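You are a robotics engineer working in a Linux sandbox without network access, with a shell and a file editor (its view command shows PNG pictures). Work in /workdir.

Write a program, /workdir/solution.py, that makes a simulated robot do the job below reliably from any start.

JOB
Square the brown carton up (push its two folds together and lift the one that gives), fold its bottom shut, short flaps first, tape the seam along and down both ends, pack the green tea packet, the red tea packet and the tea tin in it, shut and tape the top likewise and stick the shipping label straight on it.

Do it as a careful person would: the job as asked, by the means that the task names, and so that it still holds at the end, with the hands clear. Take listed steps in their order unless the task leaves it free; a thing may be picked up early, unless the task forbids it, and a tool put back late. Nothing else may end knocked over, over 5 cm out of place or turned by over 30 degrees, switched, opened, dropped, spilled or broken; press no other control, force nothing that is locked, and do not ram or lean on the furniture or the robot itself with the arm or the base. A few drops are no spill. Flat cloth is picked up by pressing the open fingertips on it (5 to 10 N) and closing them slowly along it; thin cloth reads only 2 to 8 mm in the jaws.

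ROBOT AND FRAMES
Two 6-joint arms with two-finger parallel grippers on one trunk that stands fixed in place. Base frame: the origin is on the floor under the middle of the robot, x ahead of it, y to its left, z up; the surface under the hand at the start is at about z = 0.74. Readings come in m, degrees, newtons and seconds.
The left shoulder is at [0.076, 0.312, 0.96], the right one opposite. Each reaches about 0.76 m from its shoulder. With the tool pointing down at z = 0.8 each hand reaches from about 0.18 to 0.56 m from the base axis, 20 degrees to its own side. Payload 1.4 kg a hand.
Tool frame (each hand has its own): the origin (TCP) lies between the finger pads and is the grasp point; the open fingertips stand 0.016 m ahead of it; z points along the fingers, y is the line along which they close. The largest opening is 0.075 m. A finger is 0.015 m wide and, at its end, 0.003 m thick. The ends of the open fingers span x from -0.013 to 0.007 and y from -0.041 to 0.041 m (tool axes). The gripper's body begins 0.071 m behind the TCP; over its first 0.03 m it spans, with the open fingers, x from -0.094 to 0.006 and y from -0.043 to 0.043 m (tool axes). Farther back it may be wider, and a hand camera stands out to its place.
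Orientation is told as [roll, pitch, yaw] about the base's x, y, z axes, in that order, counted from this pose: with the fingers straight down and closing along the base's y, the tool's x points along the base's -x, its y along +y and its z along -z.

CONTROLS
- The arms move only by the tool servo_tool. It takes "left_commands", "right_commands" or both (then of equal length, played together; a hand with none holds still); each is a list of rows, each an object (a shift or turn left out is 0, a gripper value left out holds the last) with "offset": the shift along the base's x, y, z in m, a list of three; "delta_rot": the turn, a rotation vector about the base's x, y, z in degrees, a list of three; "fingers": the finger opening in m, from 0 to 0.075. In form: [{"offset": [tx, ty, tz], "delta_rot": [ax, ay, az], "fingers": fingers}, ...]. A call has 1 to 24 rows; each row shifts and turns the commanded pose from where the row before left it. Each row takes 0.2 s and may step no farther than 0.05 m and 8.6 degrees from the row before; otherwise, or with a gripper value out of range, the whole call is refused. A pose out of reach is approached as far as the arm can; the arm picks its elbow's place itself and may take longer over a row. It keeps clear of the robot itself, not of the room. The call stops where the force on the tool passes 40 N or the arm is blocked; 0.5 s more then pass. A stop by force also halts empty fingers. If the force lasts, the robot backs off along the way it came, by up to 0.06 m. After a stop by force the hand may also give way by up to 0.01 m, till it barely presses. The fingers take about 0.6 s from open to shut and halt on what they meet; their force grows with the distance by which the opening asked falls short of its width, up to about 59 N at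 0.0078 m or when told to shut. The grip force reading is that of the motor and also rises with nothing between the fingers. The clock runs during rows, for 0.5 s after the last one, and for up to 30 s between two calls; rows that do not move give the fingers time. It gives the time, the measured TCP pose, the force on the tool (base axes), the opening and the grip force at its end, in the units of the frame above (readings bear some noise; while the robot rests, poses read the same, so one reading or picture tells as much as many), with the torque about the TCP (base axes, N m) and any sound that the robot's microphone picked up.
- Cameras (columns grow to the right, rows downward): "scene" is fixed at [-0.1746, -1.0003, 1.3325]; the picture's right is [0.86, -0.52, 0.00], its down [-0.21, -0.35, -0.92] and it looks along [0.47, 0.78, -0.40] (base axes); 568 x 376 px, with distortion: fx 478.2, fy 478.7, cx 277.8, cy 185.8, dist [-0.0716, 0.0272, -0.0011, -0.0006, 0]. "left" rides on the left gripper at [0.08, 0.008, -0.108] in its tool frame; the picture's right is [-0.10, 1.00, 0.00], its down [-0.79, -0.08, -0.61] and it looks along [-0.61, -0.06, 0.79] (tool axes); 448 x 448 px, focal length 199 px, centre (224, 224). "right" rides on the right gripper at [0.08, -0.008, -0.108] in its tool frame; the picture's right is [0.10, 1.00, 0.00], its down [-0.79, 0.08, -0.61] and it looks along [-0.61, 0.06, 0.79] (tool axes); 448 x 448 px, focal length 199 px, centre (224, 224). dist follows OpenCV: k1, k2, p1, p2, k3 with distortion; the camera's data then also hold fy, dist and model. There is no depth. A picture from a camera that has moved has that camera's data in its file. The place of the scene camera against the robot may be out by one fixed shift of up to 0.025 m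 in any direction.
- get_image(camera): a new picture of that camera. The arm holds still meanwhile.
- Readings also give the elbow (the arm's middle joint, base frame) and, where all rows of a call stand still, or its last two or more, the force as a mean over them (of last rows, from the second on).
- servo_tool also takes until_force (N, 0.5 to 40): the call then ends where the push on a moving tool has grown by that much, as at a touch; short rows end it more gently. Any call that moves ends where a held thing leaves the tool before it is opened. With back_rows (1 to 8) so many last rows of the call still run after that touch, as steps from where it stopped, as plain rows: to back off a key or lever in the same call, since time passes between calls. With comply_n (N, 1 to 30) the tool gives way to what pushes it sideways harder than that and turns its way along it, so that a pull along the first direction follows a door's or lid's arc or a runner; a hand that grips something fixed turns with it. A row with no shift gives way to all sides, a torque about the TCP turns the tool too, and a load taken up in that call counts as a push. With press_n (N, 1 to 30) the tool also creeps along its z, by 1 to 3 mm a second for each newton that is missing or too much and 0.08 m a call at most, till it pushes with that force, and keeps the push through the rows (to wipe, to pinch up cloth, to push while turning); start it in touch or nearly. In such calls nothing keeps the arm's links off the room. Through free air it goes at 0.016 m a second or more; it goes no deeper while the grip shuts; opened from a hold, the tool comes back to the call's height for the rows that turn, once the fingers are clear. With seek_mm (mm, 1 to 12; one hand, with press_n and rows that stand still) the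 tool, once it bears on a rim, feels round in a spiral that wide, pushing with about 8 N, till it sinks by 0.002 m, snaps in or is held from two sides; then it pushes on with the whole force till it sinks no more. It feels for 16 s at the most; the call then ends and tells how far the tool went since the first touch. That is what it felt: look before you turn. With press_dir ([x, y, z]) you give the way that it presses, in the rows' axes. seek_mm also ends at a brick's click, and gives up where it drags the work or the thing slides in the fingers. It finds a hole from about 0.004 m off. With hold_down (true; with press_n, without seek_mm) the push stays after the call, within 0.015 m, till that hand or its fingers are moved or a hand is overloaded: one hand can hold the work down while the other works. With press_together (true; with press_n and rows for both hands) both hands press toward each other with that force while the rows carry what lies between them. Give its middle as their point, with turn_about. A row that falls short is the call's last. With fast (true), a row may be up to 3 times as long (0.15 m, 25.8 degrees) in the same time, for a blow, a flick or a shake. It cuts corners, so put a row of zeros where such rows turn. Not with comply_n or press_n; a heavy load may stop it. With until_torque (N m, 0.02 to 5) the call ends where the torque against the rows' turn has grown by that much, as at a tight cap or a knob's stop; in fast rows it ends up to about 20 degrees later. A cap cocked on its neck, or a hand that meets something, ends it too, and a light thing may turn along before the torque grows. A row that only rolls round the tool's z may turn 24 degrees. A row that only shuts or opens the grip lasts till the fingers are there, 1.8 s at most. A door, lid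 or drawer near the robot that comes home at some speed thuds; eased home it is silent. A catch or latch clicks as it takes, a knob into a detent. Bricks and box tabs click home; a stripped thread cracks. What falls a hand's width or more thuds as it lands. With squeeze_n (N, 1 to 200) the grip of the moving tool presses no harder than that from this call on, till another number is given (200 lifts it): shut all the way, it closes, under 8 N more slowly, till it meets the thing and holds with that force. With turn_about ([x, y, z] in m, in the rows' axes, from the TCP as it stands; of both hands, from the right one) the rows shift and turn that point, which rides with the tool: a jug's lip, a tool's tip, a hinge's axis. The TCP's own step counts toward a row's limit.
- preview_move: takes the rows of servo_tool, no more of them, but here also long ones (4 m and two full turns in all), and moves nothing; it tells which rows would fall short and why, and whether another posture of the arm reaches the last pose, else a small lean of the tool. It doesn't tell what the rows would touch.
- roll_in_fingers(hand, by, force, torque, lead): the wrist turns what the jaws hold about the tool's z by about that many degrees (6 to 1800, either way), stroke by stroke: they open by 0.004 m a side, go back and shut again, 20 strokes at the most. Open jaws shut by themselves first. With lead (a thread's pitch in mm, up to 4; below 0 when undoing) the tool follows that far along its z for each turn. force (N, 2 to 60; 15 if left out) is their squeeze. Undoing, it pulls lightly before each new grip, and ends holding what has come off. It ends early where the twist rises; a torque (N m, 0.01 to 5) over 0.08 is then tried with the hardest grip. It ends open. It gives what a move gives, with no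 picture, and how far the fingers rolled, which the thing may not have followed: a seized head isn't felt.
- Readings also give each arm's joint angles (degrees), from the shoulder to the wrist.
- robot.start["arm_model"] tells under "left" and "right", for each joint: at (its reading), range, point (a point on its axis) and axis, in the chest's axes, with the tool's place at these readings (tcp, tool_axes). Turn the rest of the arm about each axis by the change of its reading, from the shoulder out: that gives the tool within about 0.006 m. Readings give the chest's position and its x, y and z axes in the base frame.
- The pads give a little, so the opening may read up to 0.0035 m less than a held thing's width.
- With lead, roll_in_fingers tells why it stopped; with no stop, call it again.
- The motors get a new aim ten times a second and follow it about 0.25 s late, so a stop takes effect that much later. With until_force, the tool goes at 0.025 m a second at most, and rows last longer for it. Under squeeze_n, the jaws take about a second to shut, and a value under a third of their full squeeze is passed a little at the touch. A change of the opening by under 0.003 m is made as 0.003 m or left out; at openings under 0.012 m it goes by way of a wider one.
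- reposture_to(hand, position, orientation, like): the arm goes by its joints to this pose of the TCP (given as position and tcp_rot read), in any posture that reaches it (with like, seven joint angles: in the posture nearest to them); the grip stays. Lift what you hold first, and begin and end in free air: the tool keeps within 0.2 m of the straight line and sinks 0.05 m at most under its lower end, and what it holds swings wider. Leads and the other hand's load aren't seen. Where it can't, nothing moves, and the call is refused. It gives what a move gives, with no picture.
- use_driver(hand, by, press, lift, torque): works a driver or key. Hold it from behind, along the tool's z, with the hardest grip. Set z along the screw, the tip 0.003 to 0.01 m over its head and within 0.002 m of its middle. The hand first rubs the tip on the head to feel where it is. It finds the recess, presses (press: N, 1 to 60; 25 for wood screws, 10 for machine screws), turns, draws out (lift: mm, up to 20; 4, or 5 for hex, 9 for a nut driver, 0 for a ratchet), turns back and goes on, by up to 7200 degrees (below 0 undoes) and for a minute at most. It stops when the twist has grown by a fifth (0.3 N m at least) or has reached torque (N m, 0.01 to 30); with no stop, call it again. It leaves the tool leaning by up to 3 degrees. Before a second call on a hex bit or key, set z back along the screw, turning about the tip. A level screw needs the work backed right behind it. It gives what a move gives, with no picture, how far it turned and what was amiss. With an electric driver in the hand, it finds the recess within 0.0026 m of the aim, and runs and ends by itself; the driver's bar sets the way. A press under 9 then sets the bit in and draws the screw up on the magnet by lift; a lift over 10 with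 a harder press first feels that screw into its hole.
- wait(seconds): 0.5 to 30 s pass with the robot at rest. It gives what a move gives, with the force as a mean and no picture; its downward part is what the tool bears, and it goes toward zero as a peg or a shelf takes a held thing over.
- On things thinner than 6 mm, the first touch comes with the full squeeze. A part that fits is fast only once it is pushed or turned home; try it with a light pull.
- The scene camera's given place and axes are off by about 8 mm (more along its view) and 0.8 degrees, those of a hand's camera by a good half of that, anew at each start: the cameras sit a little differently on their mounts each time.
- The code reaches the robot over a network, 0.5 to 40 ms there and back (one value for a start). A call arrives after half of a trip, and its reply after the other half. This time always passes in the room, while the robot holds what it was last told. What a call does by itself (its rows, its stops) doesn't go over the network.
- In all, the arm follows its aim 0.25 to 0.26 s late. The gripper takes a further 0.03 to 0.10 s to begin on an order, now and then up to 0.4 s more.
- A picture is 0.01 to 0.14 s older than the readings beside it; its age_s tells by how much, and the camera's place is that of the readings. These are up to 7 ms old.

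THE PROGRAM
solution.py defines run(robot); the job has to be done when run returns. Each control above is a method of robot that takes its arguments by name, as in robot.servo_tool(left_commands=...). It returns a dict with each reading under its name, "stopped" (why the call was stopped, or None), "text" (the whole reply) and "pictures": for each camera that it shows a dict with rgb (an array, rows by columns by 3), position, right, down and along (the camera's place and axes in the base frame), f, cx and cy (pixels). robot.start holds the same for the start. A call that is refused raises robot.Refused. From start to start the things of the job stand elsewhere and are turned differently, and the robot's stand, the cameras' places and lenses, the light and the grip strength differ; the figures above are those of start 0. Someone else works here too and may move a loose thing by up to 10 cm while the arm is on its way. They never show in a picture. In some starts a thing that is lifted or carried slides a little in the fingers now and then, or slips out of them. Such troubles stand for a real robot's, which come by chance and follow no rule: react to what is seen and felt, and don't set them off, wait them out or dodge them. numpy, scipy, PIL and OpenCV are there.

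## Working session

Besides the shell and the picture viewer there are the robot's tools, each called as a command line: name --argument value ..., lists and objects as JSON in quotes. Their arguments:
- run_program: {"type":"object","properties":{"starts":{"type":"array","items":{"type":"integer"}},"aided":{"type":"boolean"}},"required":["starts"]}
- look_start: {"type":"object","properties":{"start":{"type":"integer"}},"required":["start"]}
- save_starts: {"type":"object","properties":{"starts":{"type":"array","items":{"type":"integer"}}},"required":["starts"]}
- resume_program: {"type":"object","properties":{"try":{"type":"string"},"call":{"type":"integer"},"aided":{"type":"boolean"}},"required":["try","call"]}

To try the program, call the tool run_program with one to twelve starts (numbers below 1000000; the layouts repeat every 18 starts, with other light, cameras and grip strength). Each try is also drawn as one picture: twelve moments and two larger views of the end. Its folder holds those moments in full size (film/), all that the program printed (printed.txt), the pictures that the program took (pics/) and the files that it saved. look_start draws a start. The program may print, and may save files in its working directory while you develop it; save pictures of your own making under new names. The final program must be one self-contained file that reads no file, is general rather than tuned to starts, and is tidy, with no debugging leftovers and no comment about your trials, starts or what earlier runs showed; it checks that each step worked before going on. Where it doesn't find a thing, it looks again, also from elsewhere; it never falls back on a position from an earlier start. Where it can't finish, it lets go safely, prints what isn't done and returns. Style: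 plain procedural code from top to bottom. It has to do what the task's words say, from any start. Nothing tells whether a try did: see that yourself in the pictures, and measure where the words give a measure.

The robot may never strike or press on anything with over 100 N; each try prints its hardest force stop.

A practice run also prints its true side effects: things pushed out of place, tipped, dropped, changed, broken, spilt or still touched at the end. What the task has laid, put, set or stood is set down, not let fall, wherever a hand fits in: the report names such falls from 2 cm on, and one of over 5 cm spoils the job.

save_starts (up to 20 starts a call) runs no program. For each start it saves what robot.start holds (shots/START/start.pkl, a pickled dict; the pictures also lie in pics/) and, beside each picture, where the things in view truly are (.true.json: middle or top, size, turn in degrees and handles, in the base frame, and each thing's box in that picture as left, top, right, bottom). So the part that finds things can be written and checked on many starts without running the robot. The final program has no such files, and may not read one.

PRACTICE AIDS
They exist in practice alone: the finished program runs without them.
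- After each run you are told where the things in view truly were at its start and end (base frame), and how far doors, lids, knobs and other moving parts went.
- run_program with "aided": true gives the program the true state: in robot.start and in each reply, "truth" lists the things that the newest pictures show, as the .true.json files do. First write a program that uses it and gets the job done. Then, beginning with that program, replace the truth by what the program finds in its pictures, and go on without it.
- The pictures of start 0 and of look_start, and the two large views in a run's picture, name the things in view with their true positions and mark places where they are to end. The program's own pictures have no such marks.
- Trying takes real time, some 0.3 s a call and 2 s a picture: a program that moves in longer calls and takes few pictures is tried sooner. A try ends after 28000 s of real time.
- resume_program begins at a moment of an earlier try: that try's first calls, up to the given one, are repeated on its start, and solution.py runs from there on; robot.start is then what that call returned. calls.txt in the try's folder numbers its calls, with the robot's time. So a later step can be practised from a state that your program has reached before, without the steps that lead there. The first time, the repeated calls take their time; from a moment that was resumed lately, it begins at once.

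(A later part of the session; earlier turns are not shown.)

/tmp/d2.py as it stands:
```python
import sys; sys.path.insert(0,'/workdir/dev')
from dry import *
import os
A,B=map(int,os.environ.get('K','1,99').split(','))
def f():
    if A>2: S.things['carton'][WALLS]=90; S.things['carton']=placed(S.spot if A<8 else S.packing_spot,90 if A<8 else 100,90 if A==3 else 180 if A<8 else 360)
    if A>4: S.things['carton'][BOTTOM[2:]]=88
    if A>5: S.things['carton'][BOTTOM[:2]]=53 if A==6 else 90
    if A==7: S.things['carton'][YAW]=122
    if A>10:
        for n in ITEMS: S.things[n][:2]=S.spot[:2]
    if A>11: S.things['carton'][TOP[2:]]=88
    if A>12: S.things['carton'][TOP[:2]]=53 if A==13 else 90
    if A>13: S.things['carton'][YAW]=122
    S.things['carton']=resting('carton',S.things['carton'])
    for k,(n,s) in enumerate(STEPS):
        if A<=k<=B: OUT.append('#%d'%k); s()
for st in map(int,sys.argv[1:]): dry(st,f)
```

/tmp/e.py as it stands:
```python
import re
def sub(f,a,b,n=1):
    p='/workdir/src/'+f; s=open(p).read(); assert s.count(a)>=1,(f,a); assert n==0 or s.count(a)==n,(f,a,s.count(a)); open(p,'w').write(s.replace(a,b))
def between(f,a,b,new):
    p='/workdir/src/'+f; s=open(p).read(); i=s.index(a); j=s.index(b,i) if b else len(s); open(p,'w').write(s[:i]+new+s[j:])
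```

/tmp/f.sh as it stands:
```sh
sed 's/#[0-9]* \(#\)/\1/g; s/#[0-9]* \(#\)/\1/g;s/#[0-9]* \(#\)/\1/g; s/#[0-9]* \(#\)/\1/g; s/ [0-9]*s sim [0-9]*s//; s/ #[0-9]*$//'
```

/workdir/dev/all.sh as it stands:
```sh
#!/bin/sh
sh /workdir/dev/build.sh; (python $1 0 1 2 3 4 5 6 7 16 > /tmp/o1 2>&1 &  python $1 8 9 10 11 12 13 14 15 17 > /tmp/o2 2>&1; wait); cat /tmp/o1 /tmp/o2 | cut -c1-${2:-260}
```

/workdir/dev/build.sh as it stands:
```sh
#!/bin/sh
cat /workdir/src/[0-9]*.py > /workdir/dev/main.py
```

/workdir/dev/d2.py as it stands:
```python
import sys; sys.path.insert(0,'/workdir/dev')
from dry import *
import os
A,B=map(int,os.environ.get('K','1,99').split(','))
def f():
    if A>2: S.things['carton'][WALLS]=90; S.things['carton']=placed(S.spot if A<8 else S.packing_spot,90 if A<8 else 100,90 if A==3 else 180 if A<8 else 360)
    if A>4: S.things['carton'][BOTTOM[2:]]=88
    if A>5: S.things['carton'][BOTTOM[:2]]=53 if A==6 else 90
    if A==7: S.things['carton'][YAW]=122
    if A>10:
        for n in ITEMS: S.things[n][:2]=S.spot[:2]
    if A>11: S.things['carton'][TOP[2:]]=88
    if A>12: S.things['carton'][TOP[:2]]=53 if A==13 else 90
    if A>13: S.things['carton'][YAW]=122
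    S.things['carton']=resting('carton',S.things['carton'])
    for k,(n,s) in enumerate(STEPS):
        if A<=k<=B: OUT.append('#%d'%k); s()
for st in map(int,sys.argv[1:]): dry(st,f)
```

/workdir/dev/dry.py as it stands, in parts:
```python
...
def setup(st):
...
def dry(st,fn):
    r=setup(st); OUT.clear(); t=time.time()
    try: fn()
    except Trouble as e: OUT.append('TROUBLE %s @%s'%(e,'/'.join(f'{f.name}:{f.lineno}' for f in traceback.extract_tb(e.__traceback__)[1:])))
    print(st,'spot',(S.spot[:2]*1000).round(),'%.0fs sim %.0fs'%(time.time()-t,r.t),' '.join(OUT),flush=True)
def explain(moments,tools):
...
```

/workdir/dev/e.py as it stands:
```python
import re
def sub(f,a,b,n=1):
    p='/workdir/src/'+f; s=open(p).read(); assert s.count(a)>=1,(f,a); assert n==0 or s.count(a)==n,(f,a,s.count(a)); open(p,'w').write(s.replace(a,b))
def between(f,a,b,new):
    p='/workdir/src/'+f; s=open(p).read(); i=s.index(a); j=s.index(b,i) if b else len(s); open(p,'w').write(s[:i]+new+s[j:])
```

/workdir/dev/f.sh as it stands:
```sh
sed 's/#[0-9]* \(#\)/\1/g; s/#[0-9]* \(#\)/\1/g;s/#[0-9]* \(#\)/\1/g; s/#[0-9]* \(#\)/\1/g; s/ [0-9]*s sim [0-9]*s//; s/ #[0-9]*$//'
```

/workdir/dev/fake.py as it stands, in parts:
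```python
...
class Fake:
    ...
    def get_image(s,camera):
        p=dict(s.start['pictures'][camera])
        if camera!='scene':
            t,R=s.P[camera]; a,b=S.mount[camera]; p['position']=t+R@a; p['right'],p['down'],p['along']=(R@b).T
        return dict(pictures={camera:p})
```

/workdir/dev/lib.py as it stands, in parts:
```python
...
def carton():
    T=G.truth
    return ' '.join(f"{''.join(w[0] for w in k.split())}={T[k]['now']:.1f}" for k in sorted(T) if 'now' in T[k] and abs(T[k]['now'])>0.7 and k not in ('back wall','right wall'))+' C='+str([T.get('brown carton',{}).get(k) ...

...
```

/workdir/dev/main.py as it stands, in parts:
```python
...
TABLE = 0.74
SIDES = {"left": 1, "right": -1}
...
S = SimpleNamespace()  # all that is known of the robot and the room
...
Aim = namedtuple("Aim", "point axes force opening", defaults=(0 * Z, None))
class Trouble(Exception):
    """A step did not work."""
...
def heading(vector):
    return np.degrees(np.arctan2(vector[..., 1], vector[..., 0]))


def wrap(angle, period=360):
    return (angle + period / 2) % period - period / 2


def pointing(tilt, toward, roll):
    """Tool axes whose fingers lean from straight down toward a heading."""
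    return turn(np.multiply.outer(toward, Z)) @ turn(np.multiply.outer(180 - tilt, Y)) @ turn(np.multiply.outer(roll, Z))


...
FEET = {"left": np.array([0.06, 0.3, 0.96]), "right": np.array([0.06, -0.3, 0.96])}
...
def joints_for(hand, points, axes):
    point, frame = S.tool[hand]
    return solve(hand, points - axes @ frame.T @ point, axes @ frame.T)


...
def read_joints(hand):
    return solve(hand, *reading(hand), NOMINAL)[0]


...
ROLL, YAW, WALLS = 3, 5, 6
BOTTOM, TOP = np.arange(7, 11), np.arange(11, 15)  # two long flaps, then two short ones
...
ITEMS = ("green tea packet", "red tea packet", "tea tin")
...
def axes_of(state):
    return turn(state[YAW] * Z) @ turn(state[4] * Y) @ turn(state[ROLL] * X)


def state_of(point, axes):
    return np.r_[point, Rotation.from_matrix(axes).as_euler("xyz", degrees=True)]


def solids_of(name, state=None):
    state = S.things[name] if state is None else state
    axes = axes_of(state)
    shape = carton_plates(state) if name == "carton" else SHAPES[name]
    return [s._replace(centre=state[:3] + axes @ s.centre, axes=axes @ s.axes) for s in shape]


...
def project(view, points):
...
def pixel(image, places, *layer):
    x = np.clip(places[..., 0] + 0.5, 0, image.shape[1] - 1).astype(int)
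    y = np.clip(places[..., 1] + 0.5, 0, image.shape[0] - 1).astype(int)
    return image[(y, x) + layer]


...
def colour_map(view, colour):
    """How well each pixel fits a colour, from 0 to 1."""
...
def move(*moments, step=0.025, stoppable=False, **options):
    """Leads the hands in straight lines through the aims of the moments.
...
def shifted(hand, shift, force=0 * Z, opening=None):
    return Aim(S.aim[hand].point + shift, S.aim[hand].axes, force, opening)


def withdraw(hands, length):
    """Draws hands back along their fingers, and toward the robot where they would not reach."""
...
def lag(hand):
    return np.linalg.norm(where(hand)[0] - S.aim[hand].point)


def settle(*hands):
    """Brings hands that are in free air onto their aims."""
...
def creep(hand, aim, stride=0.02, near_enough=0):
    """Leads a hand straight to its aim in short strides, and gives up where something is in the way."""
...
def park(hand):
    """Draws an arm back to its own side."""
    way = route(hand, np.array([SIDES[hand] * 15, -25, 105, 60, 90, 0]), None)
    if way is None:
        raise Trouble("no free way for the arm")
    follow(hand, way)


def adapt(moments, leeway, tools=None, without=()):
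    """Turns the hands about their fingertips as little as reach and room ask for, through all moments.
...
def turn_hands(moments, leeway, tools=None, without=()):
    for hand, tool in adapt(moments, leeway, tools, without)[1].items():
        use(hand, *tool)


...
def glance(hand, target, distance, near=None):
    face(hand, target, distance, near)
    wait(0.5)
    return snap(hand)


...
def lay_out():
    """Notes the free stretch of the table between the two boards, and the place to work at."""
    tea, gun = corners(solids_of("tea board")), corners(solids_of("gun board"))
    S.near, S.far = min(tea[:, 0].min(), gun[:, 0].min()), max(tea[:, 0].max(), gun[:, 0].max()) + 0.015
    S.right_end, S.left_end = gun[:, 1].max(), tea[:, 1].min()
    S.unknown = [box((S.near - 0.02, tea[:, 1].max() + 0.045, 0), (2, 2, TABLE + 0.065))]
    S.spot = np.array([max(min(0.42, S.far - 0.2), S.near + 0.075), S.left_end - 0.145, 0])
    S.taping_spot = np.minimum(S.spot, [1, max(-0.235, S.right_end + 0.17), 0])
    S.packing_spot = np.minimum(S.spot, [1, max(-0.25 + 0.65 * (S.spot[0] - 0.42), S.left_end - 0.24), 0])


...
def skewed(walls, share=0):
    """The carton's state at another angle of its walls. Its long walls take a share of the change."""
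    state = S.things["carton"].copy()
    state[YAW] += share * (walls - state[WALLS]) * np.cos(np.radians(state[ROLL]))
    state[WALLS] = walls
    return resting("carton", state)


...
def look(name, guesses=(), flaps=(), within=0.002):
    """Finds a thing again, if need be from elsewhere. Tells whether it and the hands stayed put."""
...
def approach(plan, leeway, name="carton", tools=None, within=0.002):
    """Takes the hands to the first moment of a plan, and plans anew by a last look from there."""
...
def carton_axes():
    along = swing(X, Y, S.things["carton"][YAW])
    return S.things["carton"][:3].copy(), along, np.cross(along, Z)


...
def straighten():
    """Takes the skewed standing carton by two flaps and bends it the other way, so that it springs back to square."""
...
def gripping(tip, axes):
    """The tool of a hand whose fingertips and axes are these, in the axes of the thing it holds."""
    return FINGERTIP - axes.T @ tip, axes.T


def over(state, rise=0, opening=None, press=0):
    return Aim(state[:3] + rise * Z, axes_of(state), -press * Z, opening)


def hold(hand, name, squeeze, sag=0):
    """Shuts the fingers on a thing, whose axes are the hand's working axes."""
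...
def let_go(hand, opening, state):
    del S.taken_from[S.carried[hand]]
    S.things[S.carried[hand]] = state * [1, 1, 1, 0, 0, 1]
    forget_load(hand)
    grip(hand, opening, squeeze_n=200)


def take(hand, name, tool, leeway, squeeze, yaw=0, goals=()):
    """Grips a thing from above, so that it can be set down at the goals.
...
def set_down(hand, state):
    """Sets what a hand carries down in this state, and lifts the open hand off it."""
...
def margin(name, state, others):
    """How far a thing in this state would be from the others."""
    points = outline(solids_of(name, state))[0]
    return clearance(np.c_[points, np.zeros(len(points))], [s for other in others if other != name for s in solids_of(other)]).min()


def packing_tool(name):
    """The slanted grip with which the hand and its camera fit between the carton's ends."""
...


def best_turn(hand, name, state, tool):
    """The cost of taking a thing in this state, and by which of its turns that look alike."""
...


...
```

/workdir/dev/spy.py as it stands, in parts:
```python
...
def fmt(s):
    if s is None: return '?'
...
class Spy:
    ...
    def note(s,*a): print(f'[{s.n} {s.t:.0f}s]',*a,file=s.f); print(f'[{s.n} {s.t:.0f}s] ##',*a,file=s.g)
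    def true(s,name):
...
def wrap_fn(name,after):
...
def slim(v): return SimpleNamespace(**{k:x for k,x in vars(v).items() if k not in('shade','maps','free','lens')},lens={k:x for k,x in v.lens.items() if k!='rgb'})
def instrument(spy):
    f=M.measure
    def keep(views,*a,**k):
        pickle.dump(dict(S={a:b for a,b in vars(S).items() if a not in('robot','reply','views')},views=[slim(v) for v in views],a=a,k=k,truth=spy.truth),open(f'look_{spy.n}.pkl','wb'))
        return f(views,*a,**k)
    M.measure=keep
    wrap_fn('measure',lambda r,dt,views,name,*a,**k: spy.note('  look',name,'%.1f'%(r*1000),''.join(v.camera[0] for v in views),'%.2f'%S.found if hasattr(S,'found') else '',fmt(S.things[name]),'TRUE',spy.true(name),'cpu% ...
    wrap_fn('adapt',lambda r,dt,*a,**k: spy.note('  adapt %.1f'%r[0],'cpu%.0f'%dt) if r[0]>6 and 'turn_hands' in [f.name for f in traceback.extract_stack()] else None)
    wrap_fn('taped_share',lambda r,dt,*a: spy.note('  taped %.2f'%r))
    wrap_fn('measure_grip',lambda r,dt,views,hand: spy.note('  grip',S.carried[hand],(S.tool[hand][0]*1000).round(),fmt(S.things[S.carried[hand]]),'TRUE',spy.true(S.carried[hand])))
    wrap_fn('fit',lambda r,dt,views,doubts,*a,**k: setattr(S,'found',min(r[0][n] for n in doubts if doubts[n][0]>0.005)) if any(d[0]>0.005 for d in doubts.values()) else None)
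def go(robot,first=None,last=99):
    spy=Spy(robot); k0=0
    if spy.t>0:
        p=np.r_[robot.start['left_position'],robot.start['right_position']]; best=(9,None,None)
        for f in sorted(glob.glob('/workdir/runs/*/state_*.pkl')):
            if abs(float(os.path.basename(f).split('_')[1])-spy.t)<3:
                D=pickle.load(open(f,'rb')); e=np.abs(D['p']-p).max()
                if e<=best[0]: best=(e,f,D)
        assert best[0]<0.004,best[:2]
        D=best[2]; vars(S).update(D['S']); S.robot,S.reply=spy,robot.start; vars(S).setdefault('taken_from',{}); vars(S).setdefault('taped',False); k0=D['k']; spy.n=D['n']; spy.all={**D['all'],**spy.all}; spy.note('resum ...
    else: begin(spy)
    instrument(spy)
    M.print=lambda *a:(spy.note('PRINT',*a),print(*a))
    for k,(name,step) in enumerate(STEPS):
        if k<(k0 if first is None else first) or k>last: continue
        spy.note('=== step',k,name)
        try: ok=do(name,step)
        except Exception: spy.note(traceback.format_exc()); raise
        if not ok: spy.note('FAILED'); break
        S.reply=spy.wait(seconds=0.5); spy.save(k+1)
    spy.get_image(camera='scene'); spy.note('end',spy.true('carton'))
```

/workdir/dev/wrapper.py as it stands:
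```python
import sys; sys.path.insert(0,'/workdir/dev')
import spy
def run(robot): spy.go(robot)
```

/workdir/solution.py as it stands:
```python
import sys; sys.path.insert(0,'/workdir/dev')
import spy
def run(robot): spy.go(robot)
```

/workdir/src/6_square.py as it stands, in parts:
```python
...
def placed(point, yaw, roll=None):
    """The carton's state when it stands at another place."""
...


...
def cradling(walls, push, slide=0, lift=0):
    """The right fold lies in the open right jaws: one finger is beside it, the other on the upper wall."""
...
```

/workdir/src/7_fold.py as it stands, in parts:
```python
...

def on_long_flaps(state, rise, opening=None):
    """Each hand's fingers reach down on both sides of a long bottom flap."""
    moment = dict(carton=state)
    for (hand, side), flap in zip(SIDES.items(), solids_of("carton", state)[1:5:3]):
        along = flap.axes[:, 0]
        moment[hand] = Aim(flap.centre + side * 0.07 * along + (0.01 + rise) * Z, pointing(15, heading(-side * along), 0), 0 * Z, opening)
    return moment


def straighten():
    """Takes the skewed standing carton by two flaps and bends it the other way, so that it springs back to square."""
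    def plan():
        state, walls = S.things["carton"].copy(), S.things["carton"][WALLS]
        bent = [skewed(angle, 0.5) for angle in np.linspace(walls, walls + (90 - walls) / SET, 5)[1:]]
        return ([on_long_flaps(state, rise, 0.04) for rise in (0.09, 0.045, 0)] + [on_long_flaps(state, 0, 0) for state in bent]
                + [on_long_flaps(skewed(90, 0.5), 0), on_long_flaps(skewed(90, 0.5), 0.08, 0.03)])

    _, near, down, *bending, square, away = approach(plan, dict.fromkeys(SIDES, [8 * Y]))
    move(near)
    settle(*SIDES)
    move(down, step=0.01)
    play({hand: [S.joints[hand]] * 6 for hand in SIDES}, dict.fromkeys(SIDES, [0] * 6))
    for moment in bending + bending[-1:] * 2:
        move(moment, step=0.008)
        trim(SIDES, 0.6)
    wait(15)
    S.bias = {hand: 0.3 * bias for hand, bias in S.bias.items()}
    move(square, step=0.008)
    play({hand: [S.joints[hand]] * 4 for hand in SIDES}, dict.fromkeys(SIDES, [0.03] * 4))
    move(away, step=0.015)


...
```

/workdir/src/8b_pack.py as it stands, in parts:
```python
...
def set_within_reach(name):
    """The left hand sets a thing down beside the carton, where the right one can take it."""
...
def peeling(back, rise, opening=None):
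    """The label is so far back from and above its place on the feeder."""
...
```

View /workdir/pics/a.png

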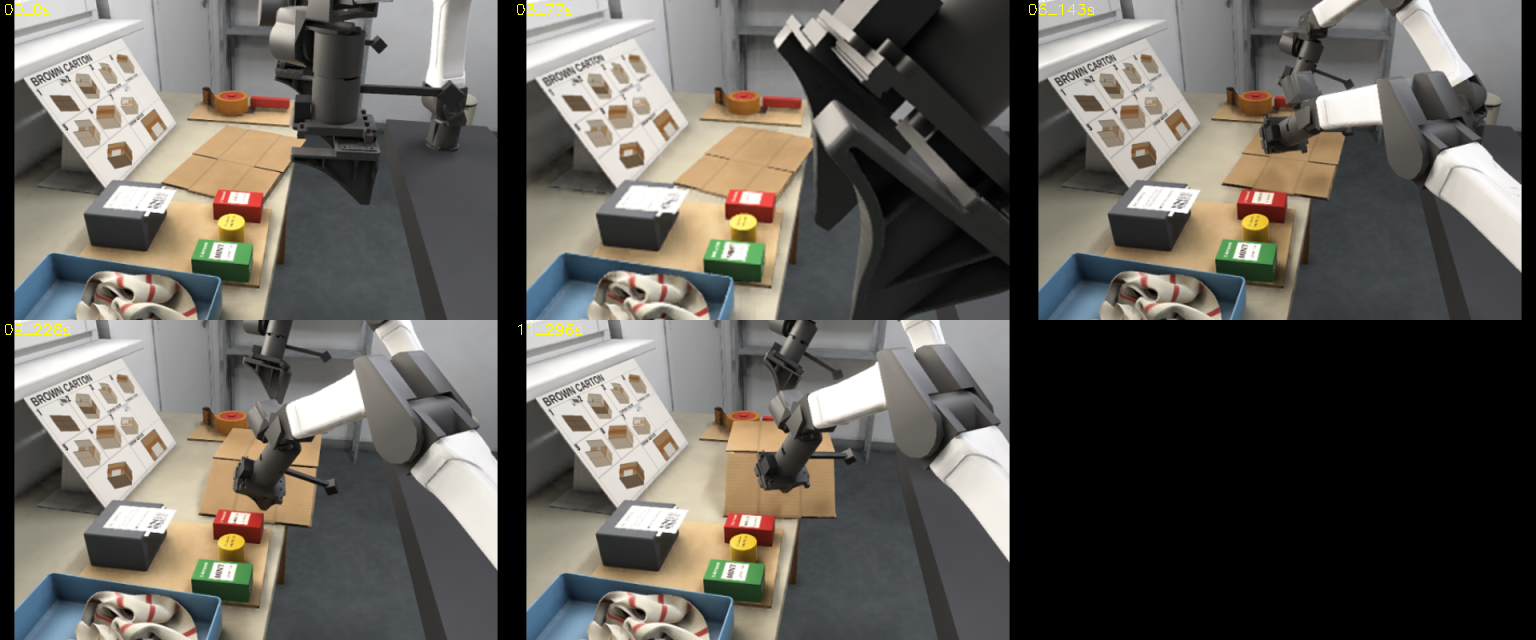

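```bash
cd /workdir && cat > /tmp/ed.py <<'E'
import sys; sys.path.insert(0,'/workdir/dev')
from e import *
between('6_square.py','    # The left hand has to lean','    for moments in (sliding','''    # The left hand has to lean out of the wall's way, so the carton slides off the tea's board first.
    # Where the arm is too short for much of that, the hand pushes higher up, over the tea.
    reach = np.linalg.norm([S.aim["left"].point[0], S.left_end] - FEET["left"][:2])
    gap, lift = (np.interp(reach, [0.54, 0.59], ends) for ends in ([0.11, 0.065], [0.012, 0.025]))
    slide = min(S.left_end - gap - S.aim["left"].point[1], 0)
    sliding = [cradling(82, 6, share * slide, lift) for share in (0, 0, 0.3, 0.6)]
    beyond = [cradling(angle, 6, share * slide, lift) for angle, share in ((84, 0.8), (87, 1), (93, 1), (99, 1))]
''')
E
python /tmp/ed.py; sh dev/build.sh; K=1,2 python dev/d2.py 4 6 9 | sh dev/f.sh
cat > /tmp/g9.py <<'E'
import sys; sys.path.insert(0,'/workdir/dev')
from dry import *
setup(9); S.things['carton'][WALLS]=90; S.things['carton'][BOTTOM]=90; S.things['carton']=placed(S.packing_spot,100,360)
print(S.packing_spot,S.near,S.far,S.left_end,S.right_end)
tool=gripping(np.array([0, 0, 0.016]), pointing(28, 0, 0))
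for n in ITEMS:
    c,y=best_turn('right',n,S.things[n],packing_tool(n)); m=[dict(right=over(S.things[n]+y*np.eye(6)[5],r,0.07)) for r in (0,0.1)]
    print(n,round(c),y,explain(m,{'right':packing_tool(n)}),'| left',best_turn('left',n,S.things[n],tool))
n='green tea packet'
for cy in (-0.247,-0.32):
  S.things['carton']=placed([0.425,cy],100,360)
  for yaw in (-25,0,25,50):
    print('cy',cy,'yaw',yaw)
    for x in np.arange(0.36,0.66,0.04):
        o=[]
        for y in np.arange(0.0,-0.25,-0.04):
            s=np.r_[x,y,TABLE+0.008,0,0,yaw]
            o.append('   -    ' if margin(n,s+[0,0,.01,0,0,0],S.things)<0.007 else '%3.0f/%-4.0f'%(min(999,best_turn('left',n,s,tool)[0]),min(999,best_turn('right',n,s,packing_tool(n))[0])))
        print('%.2f'%x,*o)
E
python /tmp/g9.py
```

```text
4 spot [ 480. -297.] #1 drag_flat:c13{}
6 spot [ 420. -246.]
9 spot [ 425. -229.]
[ 0.425 -0.247  0.   ] 0.35000576672006034 0.7331703847719468 -0.08387426518001445 -0.4849850341148596
green tea packet 260 0 0r:sp-0(j2) 1r:sp-23(j2) | left (np.float64(2070.440985634398), 0)
red tea packet 7340 0 0r:sp-105(j2),feeder-24(b21) 1r:sp-119(j2) | left (np.float64(207.8916153341261), 0)
tea tin 631 40 0r:sp-20(j2) 1r:sp-34(j2) | left (np.float64(664.3820163842697), 340)
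cy -0.247 yaw -25
0.36    -       3/22     0/0       -        -        -        -    
0.40    -      42/42     0/1       -        -        -        -    
0.44    -        -        -        -        -        -        -    
0.48    -        -      11/29      -        -        -        -    
0.52    -      50/62   116/6       -        -        -        -    
0.56  16/325  183/62   725/0    999/5    999/48   999/92      -    
0.60    -     999/539  999/116  999/0    999/4    999/133  999/86  
0.64    -     999/999  999/887  999/414  999/142  999/2    999/0   
cy -0.247 yaw 0
0.36    -       0/1      0/0       -        -        -        -    
0.40    -      21/26     3/5       -        -     999/128     -    
0.44    -      38/42    18/25      -        -        -     999/36  
0.48    -      42/43    50/43      -        -        -        -    
0.52    -      13/17   425/1       -        -        -        -    
0.56    -     469/0    999/0    999/56   999/81   999/105     -    
0.60    -     999/17   999/0    999/58   999/39   999/26   999/49  
0.64    -     999/705  999/239  999/89   999/2    999/22   999/60  
cy -0.247 yaw 25
0.36    -        -       5/1       -        -        -        -    
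0.40    -        -      26/14      -        -        -        -    
0.44    -        -     161/42      -        -        -        -    
0.48    -      16/32   566/66      -        -        -        -    
0.52    -     472/12   999/69      -        -        -        -    
0.56    -     999/0    999/112  999/49   999/76   999/102     -    
0.60    -        -     999/124  999/102  999/53   999/24   999/41  
0.64    -     999/486  999/164  999/10   999/0    999/13   999/45  
cy -0.247 yaw 50
0.36    -        -      16/20      -        -        -        -    
0.40    -        -      27/61      -        -        -        -    
0.44    -        -        -        -        -        -        -    
0.48    -        -        -        -        -        -        -    
0.52 751/43   999/114  999/100     -        -        -        -    
0.56    -     999/101  999/53   999/44   999/39   999/64      -    
0.60    -        -     999/0    999/13   999/46   999/93   999/120 
0.64    -        -     999/410  999/186  999/121  999/91   999/65  
cy -0.32 yaw -25
0.36    -       3/22     0/0      0/0      0/0       -        -    
0.40    -      42/42     0/0      0/0       -        -        -    
0.44    -        -       0/0      0/0       -        -        -    
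0.48    -        -       0/0    111/0    714/62      -        -    
0.52    -      50/62   113/0    634/0    999/27      -        -    
0.56  16/325  183/62   725/0    999/0    999/0    999/13   999/54  
0.60    -     999/539  999/116  999/0    999/0    999/0    999/22  
0.64    -     999/999  999/887  999/414  999/142  999/2    999/0   
cy -0.32 yaw 0
0.36    -       0/1      0/0      0/0      5/5       -        -    
0.40    -      21/26     0/0      0/0    218/25      -        -    
0.44    -      38/42     0/0     90/0    704/60      -        -    
0.48    -      42/43     1/0    466/0    999/79      -        -    
0.52    -      13/17   399/0    999/0    999/9       -        -    
0.56    -     469/0    999/0    999/0    999/0    999/77   999/84  
0.60    -     999/17   999/0    999/0    999/0    999/101  999/33  
0.64    -     999/705  999/239  999/89   999/0    999/0    999/4   
cy -0.32 yaw 25
0.36    -        -       0/0     11/0    638/14      -        -    
0.40    -        -       0/0    214/0    999/42      -        -    
0.44    -        -     103/0    735/0    999/77      -        -    
0.48    -      16/32   509/0    999/0       -        -        -    
0.52    -     472/12   999/0    999/0       -        -        -    
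0.56    -     999/0    999/0    999/0    999/87   999/54   999/80  
0.60    -        -     999/0    999/0    999/131  999/93   999/46  
0.64    -     999/486  999/164  999/10   999/0    999/0    999/1   
cy -0.32 yaw 50
0.36    -        -      16/0      3/0    281/40      -        -    
0.40    -        -      27/0    289/16      -        -        -    
0.44    -        -     485/0    999/84      -        -        -    
0.48    -        -     999/0    999/114     -        -        -    
0.52 751/43   999/0    999/0    999/71   999/120     -        -    
0.56    -     999/0    999/2    999/92   999/45   999/47   999/43  
0.60    -        -     999/0    999/0    999/1    999/18   999/53  
0.64    -        -     999/410  999/186  999/121  999/91   999/65  
```

```bash
cd /workdir && grep -n "gap, lift" src/6_square.py && cat > /tmp/g9.py <<'E'
import sys; sys.path.insert(0,'/workdir/dev')
from dry import *
setup(9); S.things['carton'][WALLS]=90; S.things['carton'][BOTTOM]=90; S.things['carton']=placed(S.packing_spot,100,360)
for n in ITEMS:
  for hand in SIDES:
    o=[]
    for tilt,tx,tz in ((28,0,.016),(40,0,.018),(50,0,.02),(60,0,.022),(45,-.025,.02),(55,-.025,.022)):
        tool=gripping(np.array([tx if n!='tea tin' else 0, 0, tz]), pointing(tilt, 0, 0))
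        c,y=best_turn(hand,n,S.things[n],tool); m=[{hand:over(S.things[n]+y*np.eye(6)[5],r,0.07)} for r in (0,0.1)]
        o.append('%d/%.0f: %.0f{%s}'%(tilt,tx*1000,c,explain(m,{hand:tool}) if c<300 else ''))
    print(n[:5],hand,' '.join(o))
E
python /tmp/g9.py
```

```text
141:    gap, lift = (np.interp(reach, [0.54, 0.59], ends) for ends in ([0.11, 0.065], [0.012, 0.025]))
green left 28/0: 2070{} 40/0: 322{} 50/0: 3{0l:feeder3(b21)} 60/0: 27{0l:feeder3(b21),tea bo-8(b21),room0(b21)} 45/-25: 3{0l:feeder3(b21)} 55/-25: 3{0l:feeder3(b21)}
green right 28/0: 532{} 40/0: 3{0r:feeder3(b21)} 50/0: 3{0r:feeder3(b21)} 60/0: 27{0r:feeder3(b21),tea bo-8(b21),room0(b21)} 45/-25: 3{0r:feeder3(b21)} 55/-25: 3{0r:feeder3(b21)}
red t left 28/0: 208{1l:sp-21(j2)} 40/0: 2{0l:feeder3(b21)} 50/0: 2{0l:feeder3(b21)} 60/0: 27{0l:feeder3(b21),tea bo-8(b21),room0(b21)} 45/-25: 2{0l:feeder3(b21)} 55/-25: 2{0l:feeder3(b21)}
red t right 28/0: 8303{} 40/0: 4632{} 50/0: 2583{} 60/0: 1146{} 45/-25: 2578{} 55/-25: 1112{}
tea t left 28/0: 664{} 40/0: 0{} 50/0: 0{} 60/0: 7{0l:red te3(b7),room0(b21)} 45/-25: 0{} 55/-25: 0{}
tea t right 28/0: 1815{} 40/0: 143{1r:sp-16(j2)} 50/0: 0{} 60/0: 21{0r:green 3(b6),tea bo-6(b21),arm-carton-2,room0(b21)} 45/-25: 0{} 55/-25: 0{}
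```

```bash
cd /workdir && cat > /tmp/ed.py <<'E'
import sys; sys.path.insert(0,'/workdir/dev')
from e import *
between('8b_pack.py','def set_within_reach','def slot','''def set_within_reach(name):
    """The left hand sets a thing down beside the carton, where the right one can take it."""
    tools = [gripping(np.array([0, 0, 0.011 + tilt / 5500]), pointing(tilt, 0, 0)) for tilt in (28, 40, 48)]
    tool = S.tool["left"] if S.carried else min(tools, key=lambda tool: max(best_turn("left", name, S.things[name], tool)[0], 4))
    spots = [np.r_[x, S.left_end - y, TABLE, 0, 0, yaw] for x in np.arange(S.near + 0.035, S.far - 0.08, 0.02)
             for y in (0.01, 0.03, 0.045, 0.06, 0.08) for yaw in ((0,) if name == "tea tin" else (-25, -10))]
    spots = [spot for spot in spots if margin(name, spot, S.things) > 0.007]
    if not spots:
        raise Trouble(f"there is no room for the {name}")
    spot = min(spots, key=lambda spot: best_turn("left", name, spot, tool)[0] + best_turn("right", name, spot, packing_tool(name))[0]
               - 50 * min(margin(name, spot, S.things), 0.03))
    spot[YAW] += best_turn("left", name, spot, tool)[1]
    if not S.carried:
        take("left", name, tool, [12 * Y], 15, best_turn("left", name, S.things[name], tool)[1], [spot])
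        move(dict(left=shifted("left", 0.07 * Z)), step=0.012)
    set_down("left", spot)
    park("left")


''')
between('8b_pack.py','def peeling',None,'''def peeling(back, rise, opening=None):
    """The label is so far back from and above its place on the feeder."""
    state = S.things["feeder"]
    return {S.holder: Aim(state[:3] + axes_of(state) @ [-back, 0, 0.073 + rise], axes_of(state), 0 * Z, opening)}


def label_place():
    centre, along, across = carton_axes()
    return np.r_[centre + 0.03 * across + (LONG_HINGE + CARD) * Z, 0, 0, heading(-SIDES[S.holder] * along)]


def laying(ahead, rise):
    """The label's held end is so far ahead of and above its place on the carton."""
    aim = over(label_place(), rise)
    return {S.holder: aim._replace(point=aim.point + ahead * aim.axes[:, 0])}


def dabbing(x, y, rise, press=0):
    """The other hand's shut fingertips are over this point of the label."""
    state, toward = label_place(), S.things["carton"][YAW] - (73 if S.holder == "left" else 175)
    return {OTHER[S.holder]: Aim(state[:3] + axes_of(state) @ [x, y, rise], pointing(30, toward, 0), -press * Z, 0)}


def fetch_label():
    """Takes the label by its free end: from the front, or from the side where the feeder faces away."""
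    def plan():
        return [peeling(0.06, 0.03, 0.03), peeling(0.04, 0, 0.03), peeling(0, 0, 0.03), peeling(0.08, 0.04, 0), peeling(0.11, 0.12)]

    look("feeder", within=0.008)
    facing = abs(wrap(S.things["feeder"][YAW])) < 90
    S.holder, tip, toward = ("left", np.array([-0.043, 0, 0]), 0) if facing else ("right", np.array([-0.045, 0.018, 0]), -100)
    moments, leeway = plan() + [laying(0.018, 0.11), laying(0, 0.015)], {S.holder: [4 * X] if facing else [8 * Z]}
    _, tools = min((adapt(moments, leeway, {S.holder: gripping(tip, pointing(66, toward, roll))}) for roll in (90, -90)), key=lambda pair: pair[0])
    _, before, at, *away = approach(plan, {S.holder: []}, "feeder", tools)
    move(before)
    settle(S.holder)
    creep(S.holder, at[S.holder])
    S.things["label"] = state_of(*at[S.holder][:2])
    hold(S.holder, "label", 200, 0.7)
    move(away[0], step=0.004)
    move(away[1], step=0.01)


def label_on_feeder():
    label = solids_of("feeder")[1]
    view = glance("left", label.centre, 0.25)
    points = label.centre + 0.5 * rim(label.half, False)[:, :3] @ label.axes.T
    return pixel(colour_map(view, "white"), project(view, points)).mean() > 0.4


def stick_label():
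    """Lays the label's free end down, presses it while the holding hand lets go, and dabs the rest on."""
    if not S.carried and (not S.attempt or label_on_feeder()):
        S.things.pop("label", None)
        fetch_label()
    if S.carried:
        approach(lambda: [laying(0.018, 0.11) | dabbing(0.1, 0, 0.1), laying(0, 0.015) | dabbing(0.02, 0, 0)],
                 {S.holder: [], OTHER[S.holder]: ANY_WAY})
        move(laying(0.018, 0.085), step=0.01)
        settle(S.holder)
        move(*[laying(*stage) for stage in ((0.018, 0.065), (0.015, 0.05), (0.008, 0.035), (0.003, 0.022), (0, 0.014))], step=0.005)
        move(dabbing(0.025, 0, 0.025))
        settle(OTHER[S.holder])
        move(dabbing(0.02, 0, 0, 8), step=0.006)
        let_go(S.holder, 0.012, label_place())
        move(laying(-0.048, 0.024), step=0.004)
        move(laying(-0.1, 0.08), step=0.01)
        park(S.holder)
        move(dabbing(0.02, 0, 0.015), step=0.008)
        for x, y in ((0.043, 0.024), (0.043, -0.024), (0, -0.024), (0, 0.024), (-0.043, 0.024), (-0.043, -0.024)):
            move(dabbing(x, y, 0.012))
            move(dabbing(x, y, 0, 6), dabbing(x, y, 0, 6), dabbing(x, y, 0.012), step=0.006)
        move(dabbing(0, 0, 0.1))
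    if "label" not in S.things:
        raise Trouble("the label was not found")
    look("label")
    miss = S.things["label"] - label_place()
    if np.linalg.norm(miss[:3]) > 0.025 or abs(wrap(miss[YAW], 180)) > 6:
        raise Trouble("the label is not straight on the carton")


''')
E
python /tmp/ed.py; K=7,16 sh dev/all.sh dev/d2.py 520 | sh dev/f.sh
```

```text
0 spot [420. -96.] #8 RELAY[340. -11. -10.]
1 spot [ 420. -197.]
2 spot [420. -93.] #8 RELAY[336.  -8. -10.]
3 spot [ 420. -186.] #9 pack:c3{}
4 spot [ 480. -297.] #9 pack:c5{} #11 fold:c21{10l:carton-1(b7)} #13 carry:c8{} take:c10{4r:tape g-6(b6)} grip:r[sp19 room-4 arm153] #14 take:c9{4r:tape g-5(b21)} grip:r[sp40 room-3 arm283]
5 spot [ 420. -103.] #8 RELAY[353. -18. -10.]
6 spot [ 420. -246.]
7 spot [ 370. -141.] #8 RELAY[352. -56. -10.] #9 RELAY[352. -56. -10.] #13 carry:c3{}
16 spot [414. -97.] #8 RELAY[385. -12. -10.]
8 spot [ 420. -103.] #8 RELAY[357. -18. -10.]
9 spot [ 425. -229.] #8 take:c7{2l:feeder3(b21) 3l:carton4(b6) 4l:carton3(b14)} RELAY[ 565. -114.  -25.] #9 take:c7{1l:feeder3(b21) 2l:feeder3(b21)} RELAY[385. -94. -10.] take:c75{0r:carton-1(b6) 1r:carton-9(b8) 2r:carton-9(b8)} pack:c4{} #10 RELAY[385. -94. 300.] take:r[sp-0 room93 arm236] #15 TROUBLE the left hand cannot reach @f:17/stick_label:2037/move:749
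10 spot [ 412. -166.] #8 RELAY[341. -66. -10.] #9 RELAY[341. -66. -10.]
11 spot [ 424. -148.] #8 RELAY[384. -63. -10.]
12 spot [ 420. -195.] #8 take:c26{3l:carton-2(b8) 4l:carton-2(b8)} set_down:c11{1l:carton1(b10) 2l:carton1(b10)} RELAY[341. -95. -10.] take:c17{1r:carton-1(b8) 2r:carton-1(b8)}
13 spot [ 382. -191.] #8 take:c9{4l:carton0(b10)} set_down:c13{1l:carton0(b10) 2l:carton0(b10)} RELAY[ 327. -106.  -25.] #9 take:c10{4l:carton0(b10)} set_down:c13{1l:carton0(b10) 2l:carton0(b10)} RELAY[ 327. -106.  -25.] #13 carry:c3{}
14 spot [ 439. -161.] #8 RELAY[399. -61. -10.] #9 pack:c9{0r:sp2(j3)}
15 spot [ 420. -143.] #8 RELAY[344. -58. -10.] #9 take:c13{}
17 spot [ 419. -111.] #8 RELAY[325. -26. -25.] #9 take:c6{}
```

```bash
cd /workdir && sed -i 's/max(-0.25 + 0.65 \* (S.spot\[0\] - 0.42), S.left_end - 0.24)/max(-0.285 + 0.65 * (S.spot[0] - 0.42), S.left_end - 0.25)/' src/5_survey.py && sh dev/build.sh && (K=7,13 python dev/d2.py 12 9 1 > /tmp/o1 2>&1 & K=7,13 python dev/d2.py 13 3 6 14 > /tmp/o2 2>&1; wait); cat /tmp/o1 /tmp/o2 | sh dev/f.sh; sed -n 2030,2040p dev/main.py; sed -i 's/if A>13: S.things\[.carton.\]\[YAW\]=122/if A>13: S.things["carton"][YAW]=122; S.things["carton"][:2]=S.taping_spot[:2]/' dev/d2.py; K=15,15 python dev/d2.py 9
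```

```text
12 spot [ 420. -195.] #8 RELAY[ 361. -110.  -10.]
9 spot [ 425. -229.] #8 take:c3{} RELAY[385. -94. -10.] #9 RELAY[385. -94. -10.] #10 RELAY[ 385. -114.    0.]
1 spot [ 420. -197.]
13 spot [ 382. -191.] #8 RELAY[ 347. -106.  -10.] #9 RELAY[ 347. -106.  -10.] #13 carry:c3{}
3 spot [ 420. -186.]
6 spot [ 420. -246.]
14 spot [ 439. -161.] #8 RELAY[399. -76. -10.]
        move(dabbing(0.02, 0, 0, 8), step=0.006)
        let_go(S.holder, 0.012, label_place())
        move(laying(-0.048, 0.024), step=0.004)
        move(laying(-0.1, 0.08), step=0.01)
        park(S.holder)
        move(dabbing(0.02, 0, 0.015), step=0.008)
        for x, y in ((0.043, 0.024), (0.043, -0.024), (0, -0.024), (0, 0.024), (-0.043, 0.024), (-0.043, -0.024)):
            move(dabbing(x, y, 0.012))
            move(dabbing(x, y, 0, 6), dabbing(x, y, 0, 6), dabbing(x, y, 0.012), step=0.006)
        move(dabbing(0, 0, 0.1))
    if "label" not in S.things:
9 spot [ 425. -229.] 1s sim 55s #15 TROUBLE the left hand cannot reach @f:17/stick_label:2037/move:749
```

```bash
cd /workdir && cat > /tmp/ed.py <<'E'
import sys; sys.path.insert(0,'/workdir/dev')
from e import *
sub('8b_pack.py','''        move(dabbing(0.02, 0, 0.015), step=0.008)
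        for x, y in ((0.043, 0.024), (0.043, -0.024), (0, -0.024), (0, 0.024), (-0.043, 0.024), (-0.043, -0.024)):
''','''        move(dabbing(0.02, 0, 0.015), step=0.008)
        turn_hands([dabbing(x, y, 0.012) for x, y in DABS], {OTHER[S.holder]: ANY_WAY})
        for x, y in DABS:
''')
sub('8b_pack.py','''        move(dabbing(0, 0, 0.1))
''','''        withdraw([OTHER[S.holder]], 0.1)
''')
sub('8b_pack.py','''def peeling(back''','''DABS = ((0.043, 0.024), (0.043, -0.024), (0, -0.024), (0, 0.024), (-0.043, 0.024), (-0.043, -0.024))


def peeling(back''')
sub('8b_pack.py','''    state, toward = label_place(), S.things["carton"][YAW] - (73 if S.holder == "left" else 175)
    return {OTHER[S.holder]: Aim(state[:3] + axes_of(state) @ [x, y, rise], pointing(30, toward, 0), -press * Z, 0)}''','''    state, (tilt, twist) = label_place(), (30, 73) if S.holder == "left" else (45, 175)
    axes = pointing(tilt, S.things["carton"][YAW] - twist, 0)
    return {OTHER[S.holder]: Aim(state[:3] + axes_of(state) @ [x, y, rise], axes, -press * Z, 0)}''')
E
python /tmp/ed.py; K=15,16 sh dev/all.sh dev/d2.py 520 | sh dev/f.sh
```

```text
0 spot [420. -96.]
1 spot [ 420. -197.]
2 spot [420. -93.]
3 spot [ 420. -186.]
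4 spot [ 480. -297.]
5 spot [ 420. -103.]
6 spot [ 420. -246.]
7 spot [ 370. -141.]
16 spot [414. -97.]
8 spot [ 420. -103.]
9 spot [ 425. -229.]
10 spot [ 412. -166.]
11 spot [ 424. -148.]
12 spot [ 420. -195.]
13 spot [ 382. -191.]
14 spot [ 439. -161.]
15 spot [ 420. -143.]
17 spot [ 419. -111.]
```

```bash
cd /workdir && cat > /tmp/d3.py <<'E'
import sys; sys.path.insert(0,'/workdir/dev')
from dry import *
def f():
    for w in (78,100):
        S.things['carton'][WALLS]=w; S.things['carton']=placed(S.spot,90,180); straighten()
        for h in SIDES: park(h)
for st in map(int,sys.argv[1:]): dry(st,f)
E
python /tmp/d3.py 0 4 6 7 13 2>&1 | cut -c1-300
cat > /tmp/ed.py <<'E'
p='/workdir/dev/spy.py'; s=open(p).read()
s=s.replace("def go(robot,","""def instrument2(spy):
    f=M.trim
    def trim2(hands,*a,**k):
        fr=[x.name for x in traceback.extract_stack()]
        if 'creep' in fr and 'pack' in fr and 'take' not in fr and lag('right')>0.008:
            spy.note('  LAG',(joints_for('right',*S.aim['right'][:2])[0]-read_joints('right')).round(1),'q',read_joints('right').round(),'T',S.reply['right_wrist_torque'],'F',S.reply['right_contact_force'])
            spy.get_image(camera='scene'); spy.get_image(camera='right')
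        return f(hands,*a,**k)
    M.trim=trim2
    wrap_fn('wait',lambda r,dt,s: spy.note('  swung',spy.true('carton')) if 'carry' in [x.name for x in traceback.extract_stack()][-4:] else None)
    wrap_fn('let_go',lambda r,dt,hand,op,state: spy.note('  let go at',fmt(state[:6])))
def go(robot,""")
s=s.replace("    instrument(spy)\n","    instrument(spy); instrument2(spy)\n")
open(p,'w').write(s)
E
python /tmp/ed.py; sh dev/build.sh; cp dev/wrapper.py solution.py; cp dev/main.py dev/main_064.py; python -c "
import sys; sys.path.insert(0,'/workdir/dev'); import spy"
```

```text
0 spot [420. -96.] 2s sim 4s straighten:c259{0r:sp-20(j3) 1r:sp-3(j3)} TROUBLE the right hand cannot reach @f:5/straighten:1484/approach:1207/travel:876
4 spot [ 480. -297.] 2s sim 5s straighten:c8258{0r:sp-82(j3) 1r:sp-57(j3) 2r:sp-34(j3) 3r:sp-36(j3) 4r:sp-38(j3) 5r:sp-40(j3) 6r:sp-41(j3) 7r:sp-39(j3) 8l:sp0(j2) 8r:sp-80(j3)} TROUBLE the right hand cannot reach @f:5/straighten:1484/approach:1207/travel:876
6 spot [ 420. -246.] 2s sim 5s straighten:c1855{0r:sp-47(j3) 1r:sp-18(j3) 2r:sp0(j3) 3r:sp-1(j3) 4r:sp-3(j3) 5r:sp-4(j3) 6r:sp-5(j3) 7r:sp-3(j3) 8r:sp-46(j3),hands2} TROUBLE the right hand cannot reach @f:5/straighten:1484/approach:1207/travel:876
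7 spot [ 370. -141.] 2s sim 5s straighten:c206{0r:sp-16(j3) 1r:sp-2(j3) 8r:sp-3(j3)} TROUBLE the right hand cannot reach @f:5/straighten:1484/approach:1207/travel:876
13 spot [ 382. -191.] 2s sim 5s straighten:c488{0r:sp-27(j3) 1r:sp-8(j3) 2r:sp4(j3) 8r:sp-13(j3)} TROUBLE the right hand cannot reach @f:5/straighten:1484/approach:1207/travel:876
```

```bash
cd /workdir && cat > /tmp/ed.py <<'E'
import sys; sys.path.insert(0,'/workdir/dev')
from e import *
sub('7_fold.py','pointing(15, heading(-side * along), 0), 0 * Z, opening)','pointing(62, heading(-side * along), 0), 0 * Z, opening)')
sub('7_fold.py','flap.centre + side * 0.07 * along + (0.01 + rise) * Z','flap.centre + side * 0.06 * along + (0.02 + rise) * Z')
sub('7_fold.py','for rise in (0.09, 0.045, 0)]','for rise in (0.075, 0.04, 0)]')
sub('7_fold.py','on_long_flaps(skewed(90, 0.5), 0.08, 0.03)','on_long_flaps(skewed(90, 0.5), 0.07, 0.03)')
E
python /tmp/ed.py; sh dev/build.sh; python /tmp/d3.py 0 4 6 7 13 2>&1 | cut -c1-400
```

```text
0 spot [420. -96.] 2s sim 4s straighten:c128{0r:sp-13(j3) 1r:sp-1(j3)} TROUBLE the right hand cannot reach @f:5/straighten:1484/approach:1207/travel:876
4 spot [ 480. -297.] 2s sim 5s straighten:c10327{0r:sp-88(j3) 1r:sp-68(j3) 2r:sp-47(j3) 3r:sp-47(j3) 4r:sp-46(j3) 5r:sp-46(j3) 6r:sp-45(j3) 7r:sp-46(j3) 8l:sp5(j2) 8r:sp-84(j3)} TROUBLE the right hand cannot reach @f:5/straighten:1484/approach:1207/travel:876
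6 spot [ 420. -246.] 2s sim 5s straighten:c2144{0r:sp-48(j3) 1r:sp-28(j3) 2r:sp-5(j3) 3r:sp-5(j3) 4r:sp-5(j3) 5r:sp-5(j3) 6r:sp-5(j3) 7r:sp-5(j3) 8r:sp-46(j3)} TROUBLE the right hand cannot reach @f:5/straighten:1484/approach:1207/travel:876
7 spot [ 370. -141.] 2s sim 4s straighten:c152{0r:sp-12(j3) 1r:sp-2(j3) 8r:sp-0(j3)} TROUBLE the right hand cannot reach @f:5/straighten:1484/approach:1207/travel:876
13 spot [ 382. -191.] 2s sim 4s straighten:c425{0r:sp-22(j3) 1r:sp-9(j3) 2r:sp2(j3) 3r:sp4(j3) 8r:sp-12(j3)} TROUBLE the right hand cannot reach @f:5/straighten:1484/approach:1207/travel:876
```

```bash
cd /workdir && cat > /tmp/ed.py <<'E'
import sys; sys.path.insert(0,'/workdir/dev')
from e import *
between('7_fold.py','def on_long_flaps','def straighten','''def astride(state, rise, opening=None):
    """Each hand's fingers reach down on both sides of a short bottom flap."""
    moment = dict(carton=state)
    for hand, flap in zip(SIDES, solids_of("carton", state)[7::3]):
        moment[hand] = Aim(flap.centre + (0.02 + rise) * Z, pointing(45, heading(flap.axes[:, 0]), 0), 0 * Z, opening)
    return moment


''')
sub('7_fold.py','on_long_flaps','astride',0)
E
python /tmp/ed.py; sh dev/build.sh; python /tmp/d3.py 0 4 6 7 13 2>&1 | cut -c1-400
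```

```text
0 spot [420. -96.] 0s sim 80s 
4 spot [ 480. -297.] 5s sim 87s straighten:c138{2l:carton-8(b6) 3l:carton-5(b7) 4l:carton-5(b6) 5l:carton-5(b6) 6l:carton-5(b7) 7l:carton-5(b6) 8l:sp3(j2)} straighten:c181{2l:carton-3(b6) 3l:carton-8(b6) 4l:carton-8(b6) 5l:carton-8(b6) 6l:carton-9(b6) 7l:carton-8(b6)}
6 spot [ 420. -246.] 4s sim 82s straighten:c104{0l:sp3(j2) 2l:carton2(b6) 3l:carton-4(b6) 4l:carton-4(b6) 5l:carton-4(b6) 6l:carton-4(b6) 7l:carton-4(b7)}
7 spot [ 370. -141.] 0s sim 80s 
13 spot [ 382. -191.] 2s sim 80s 
```

```bash
cd /workdir && cp dev/main.py dev/main_064.py && cat solution.py
```

```text
import sys; sys.path.insert(0,'/workdir/dev')
import spy
def run(robot): spy.go(robot)
```

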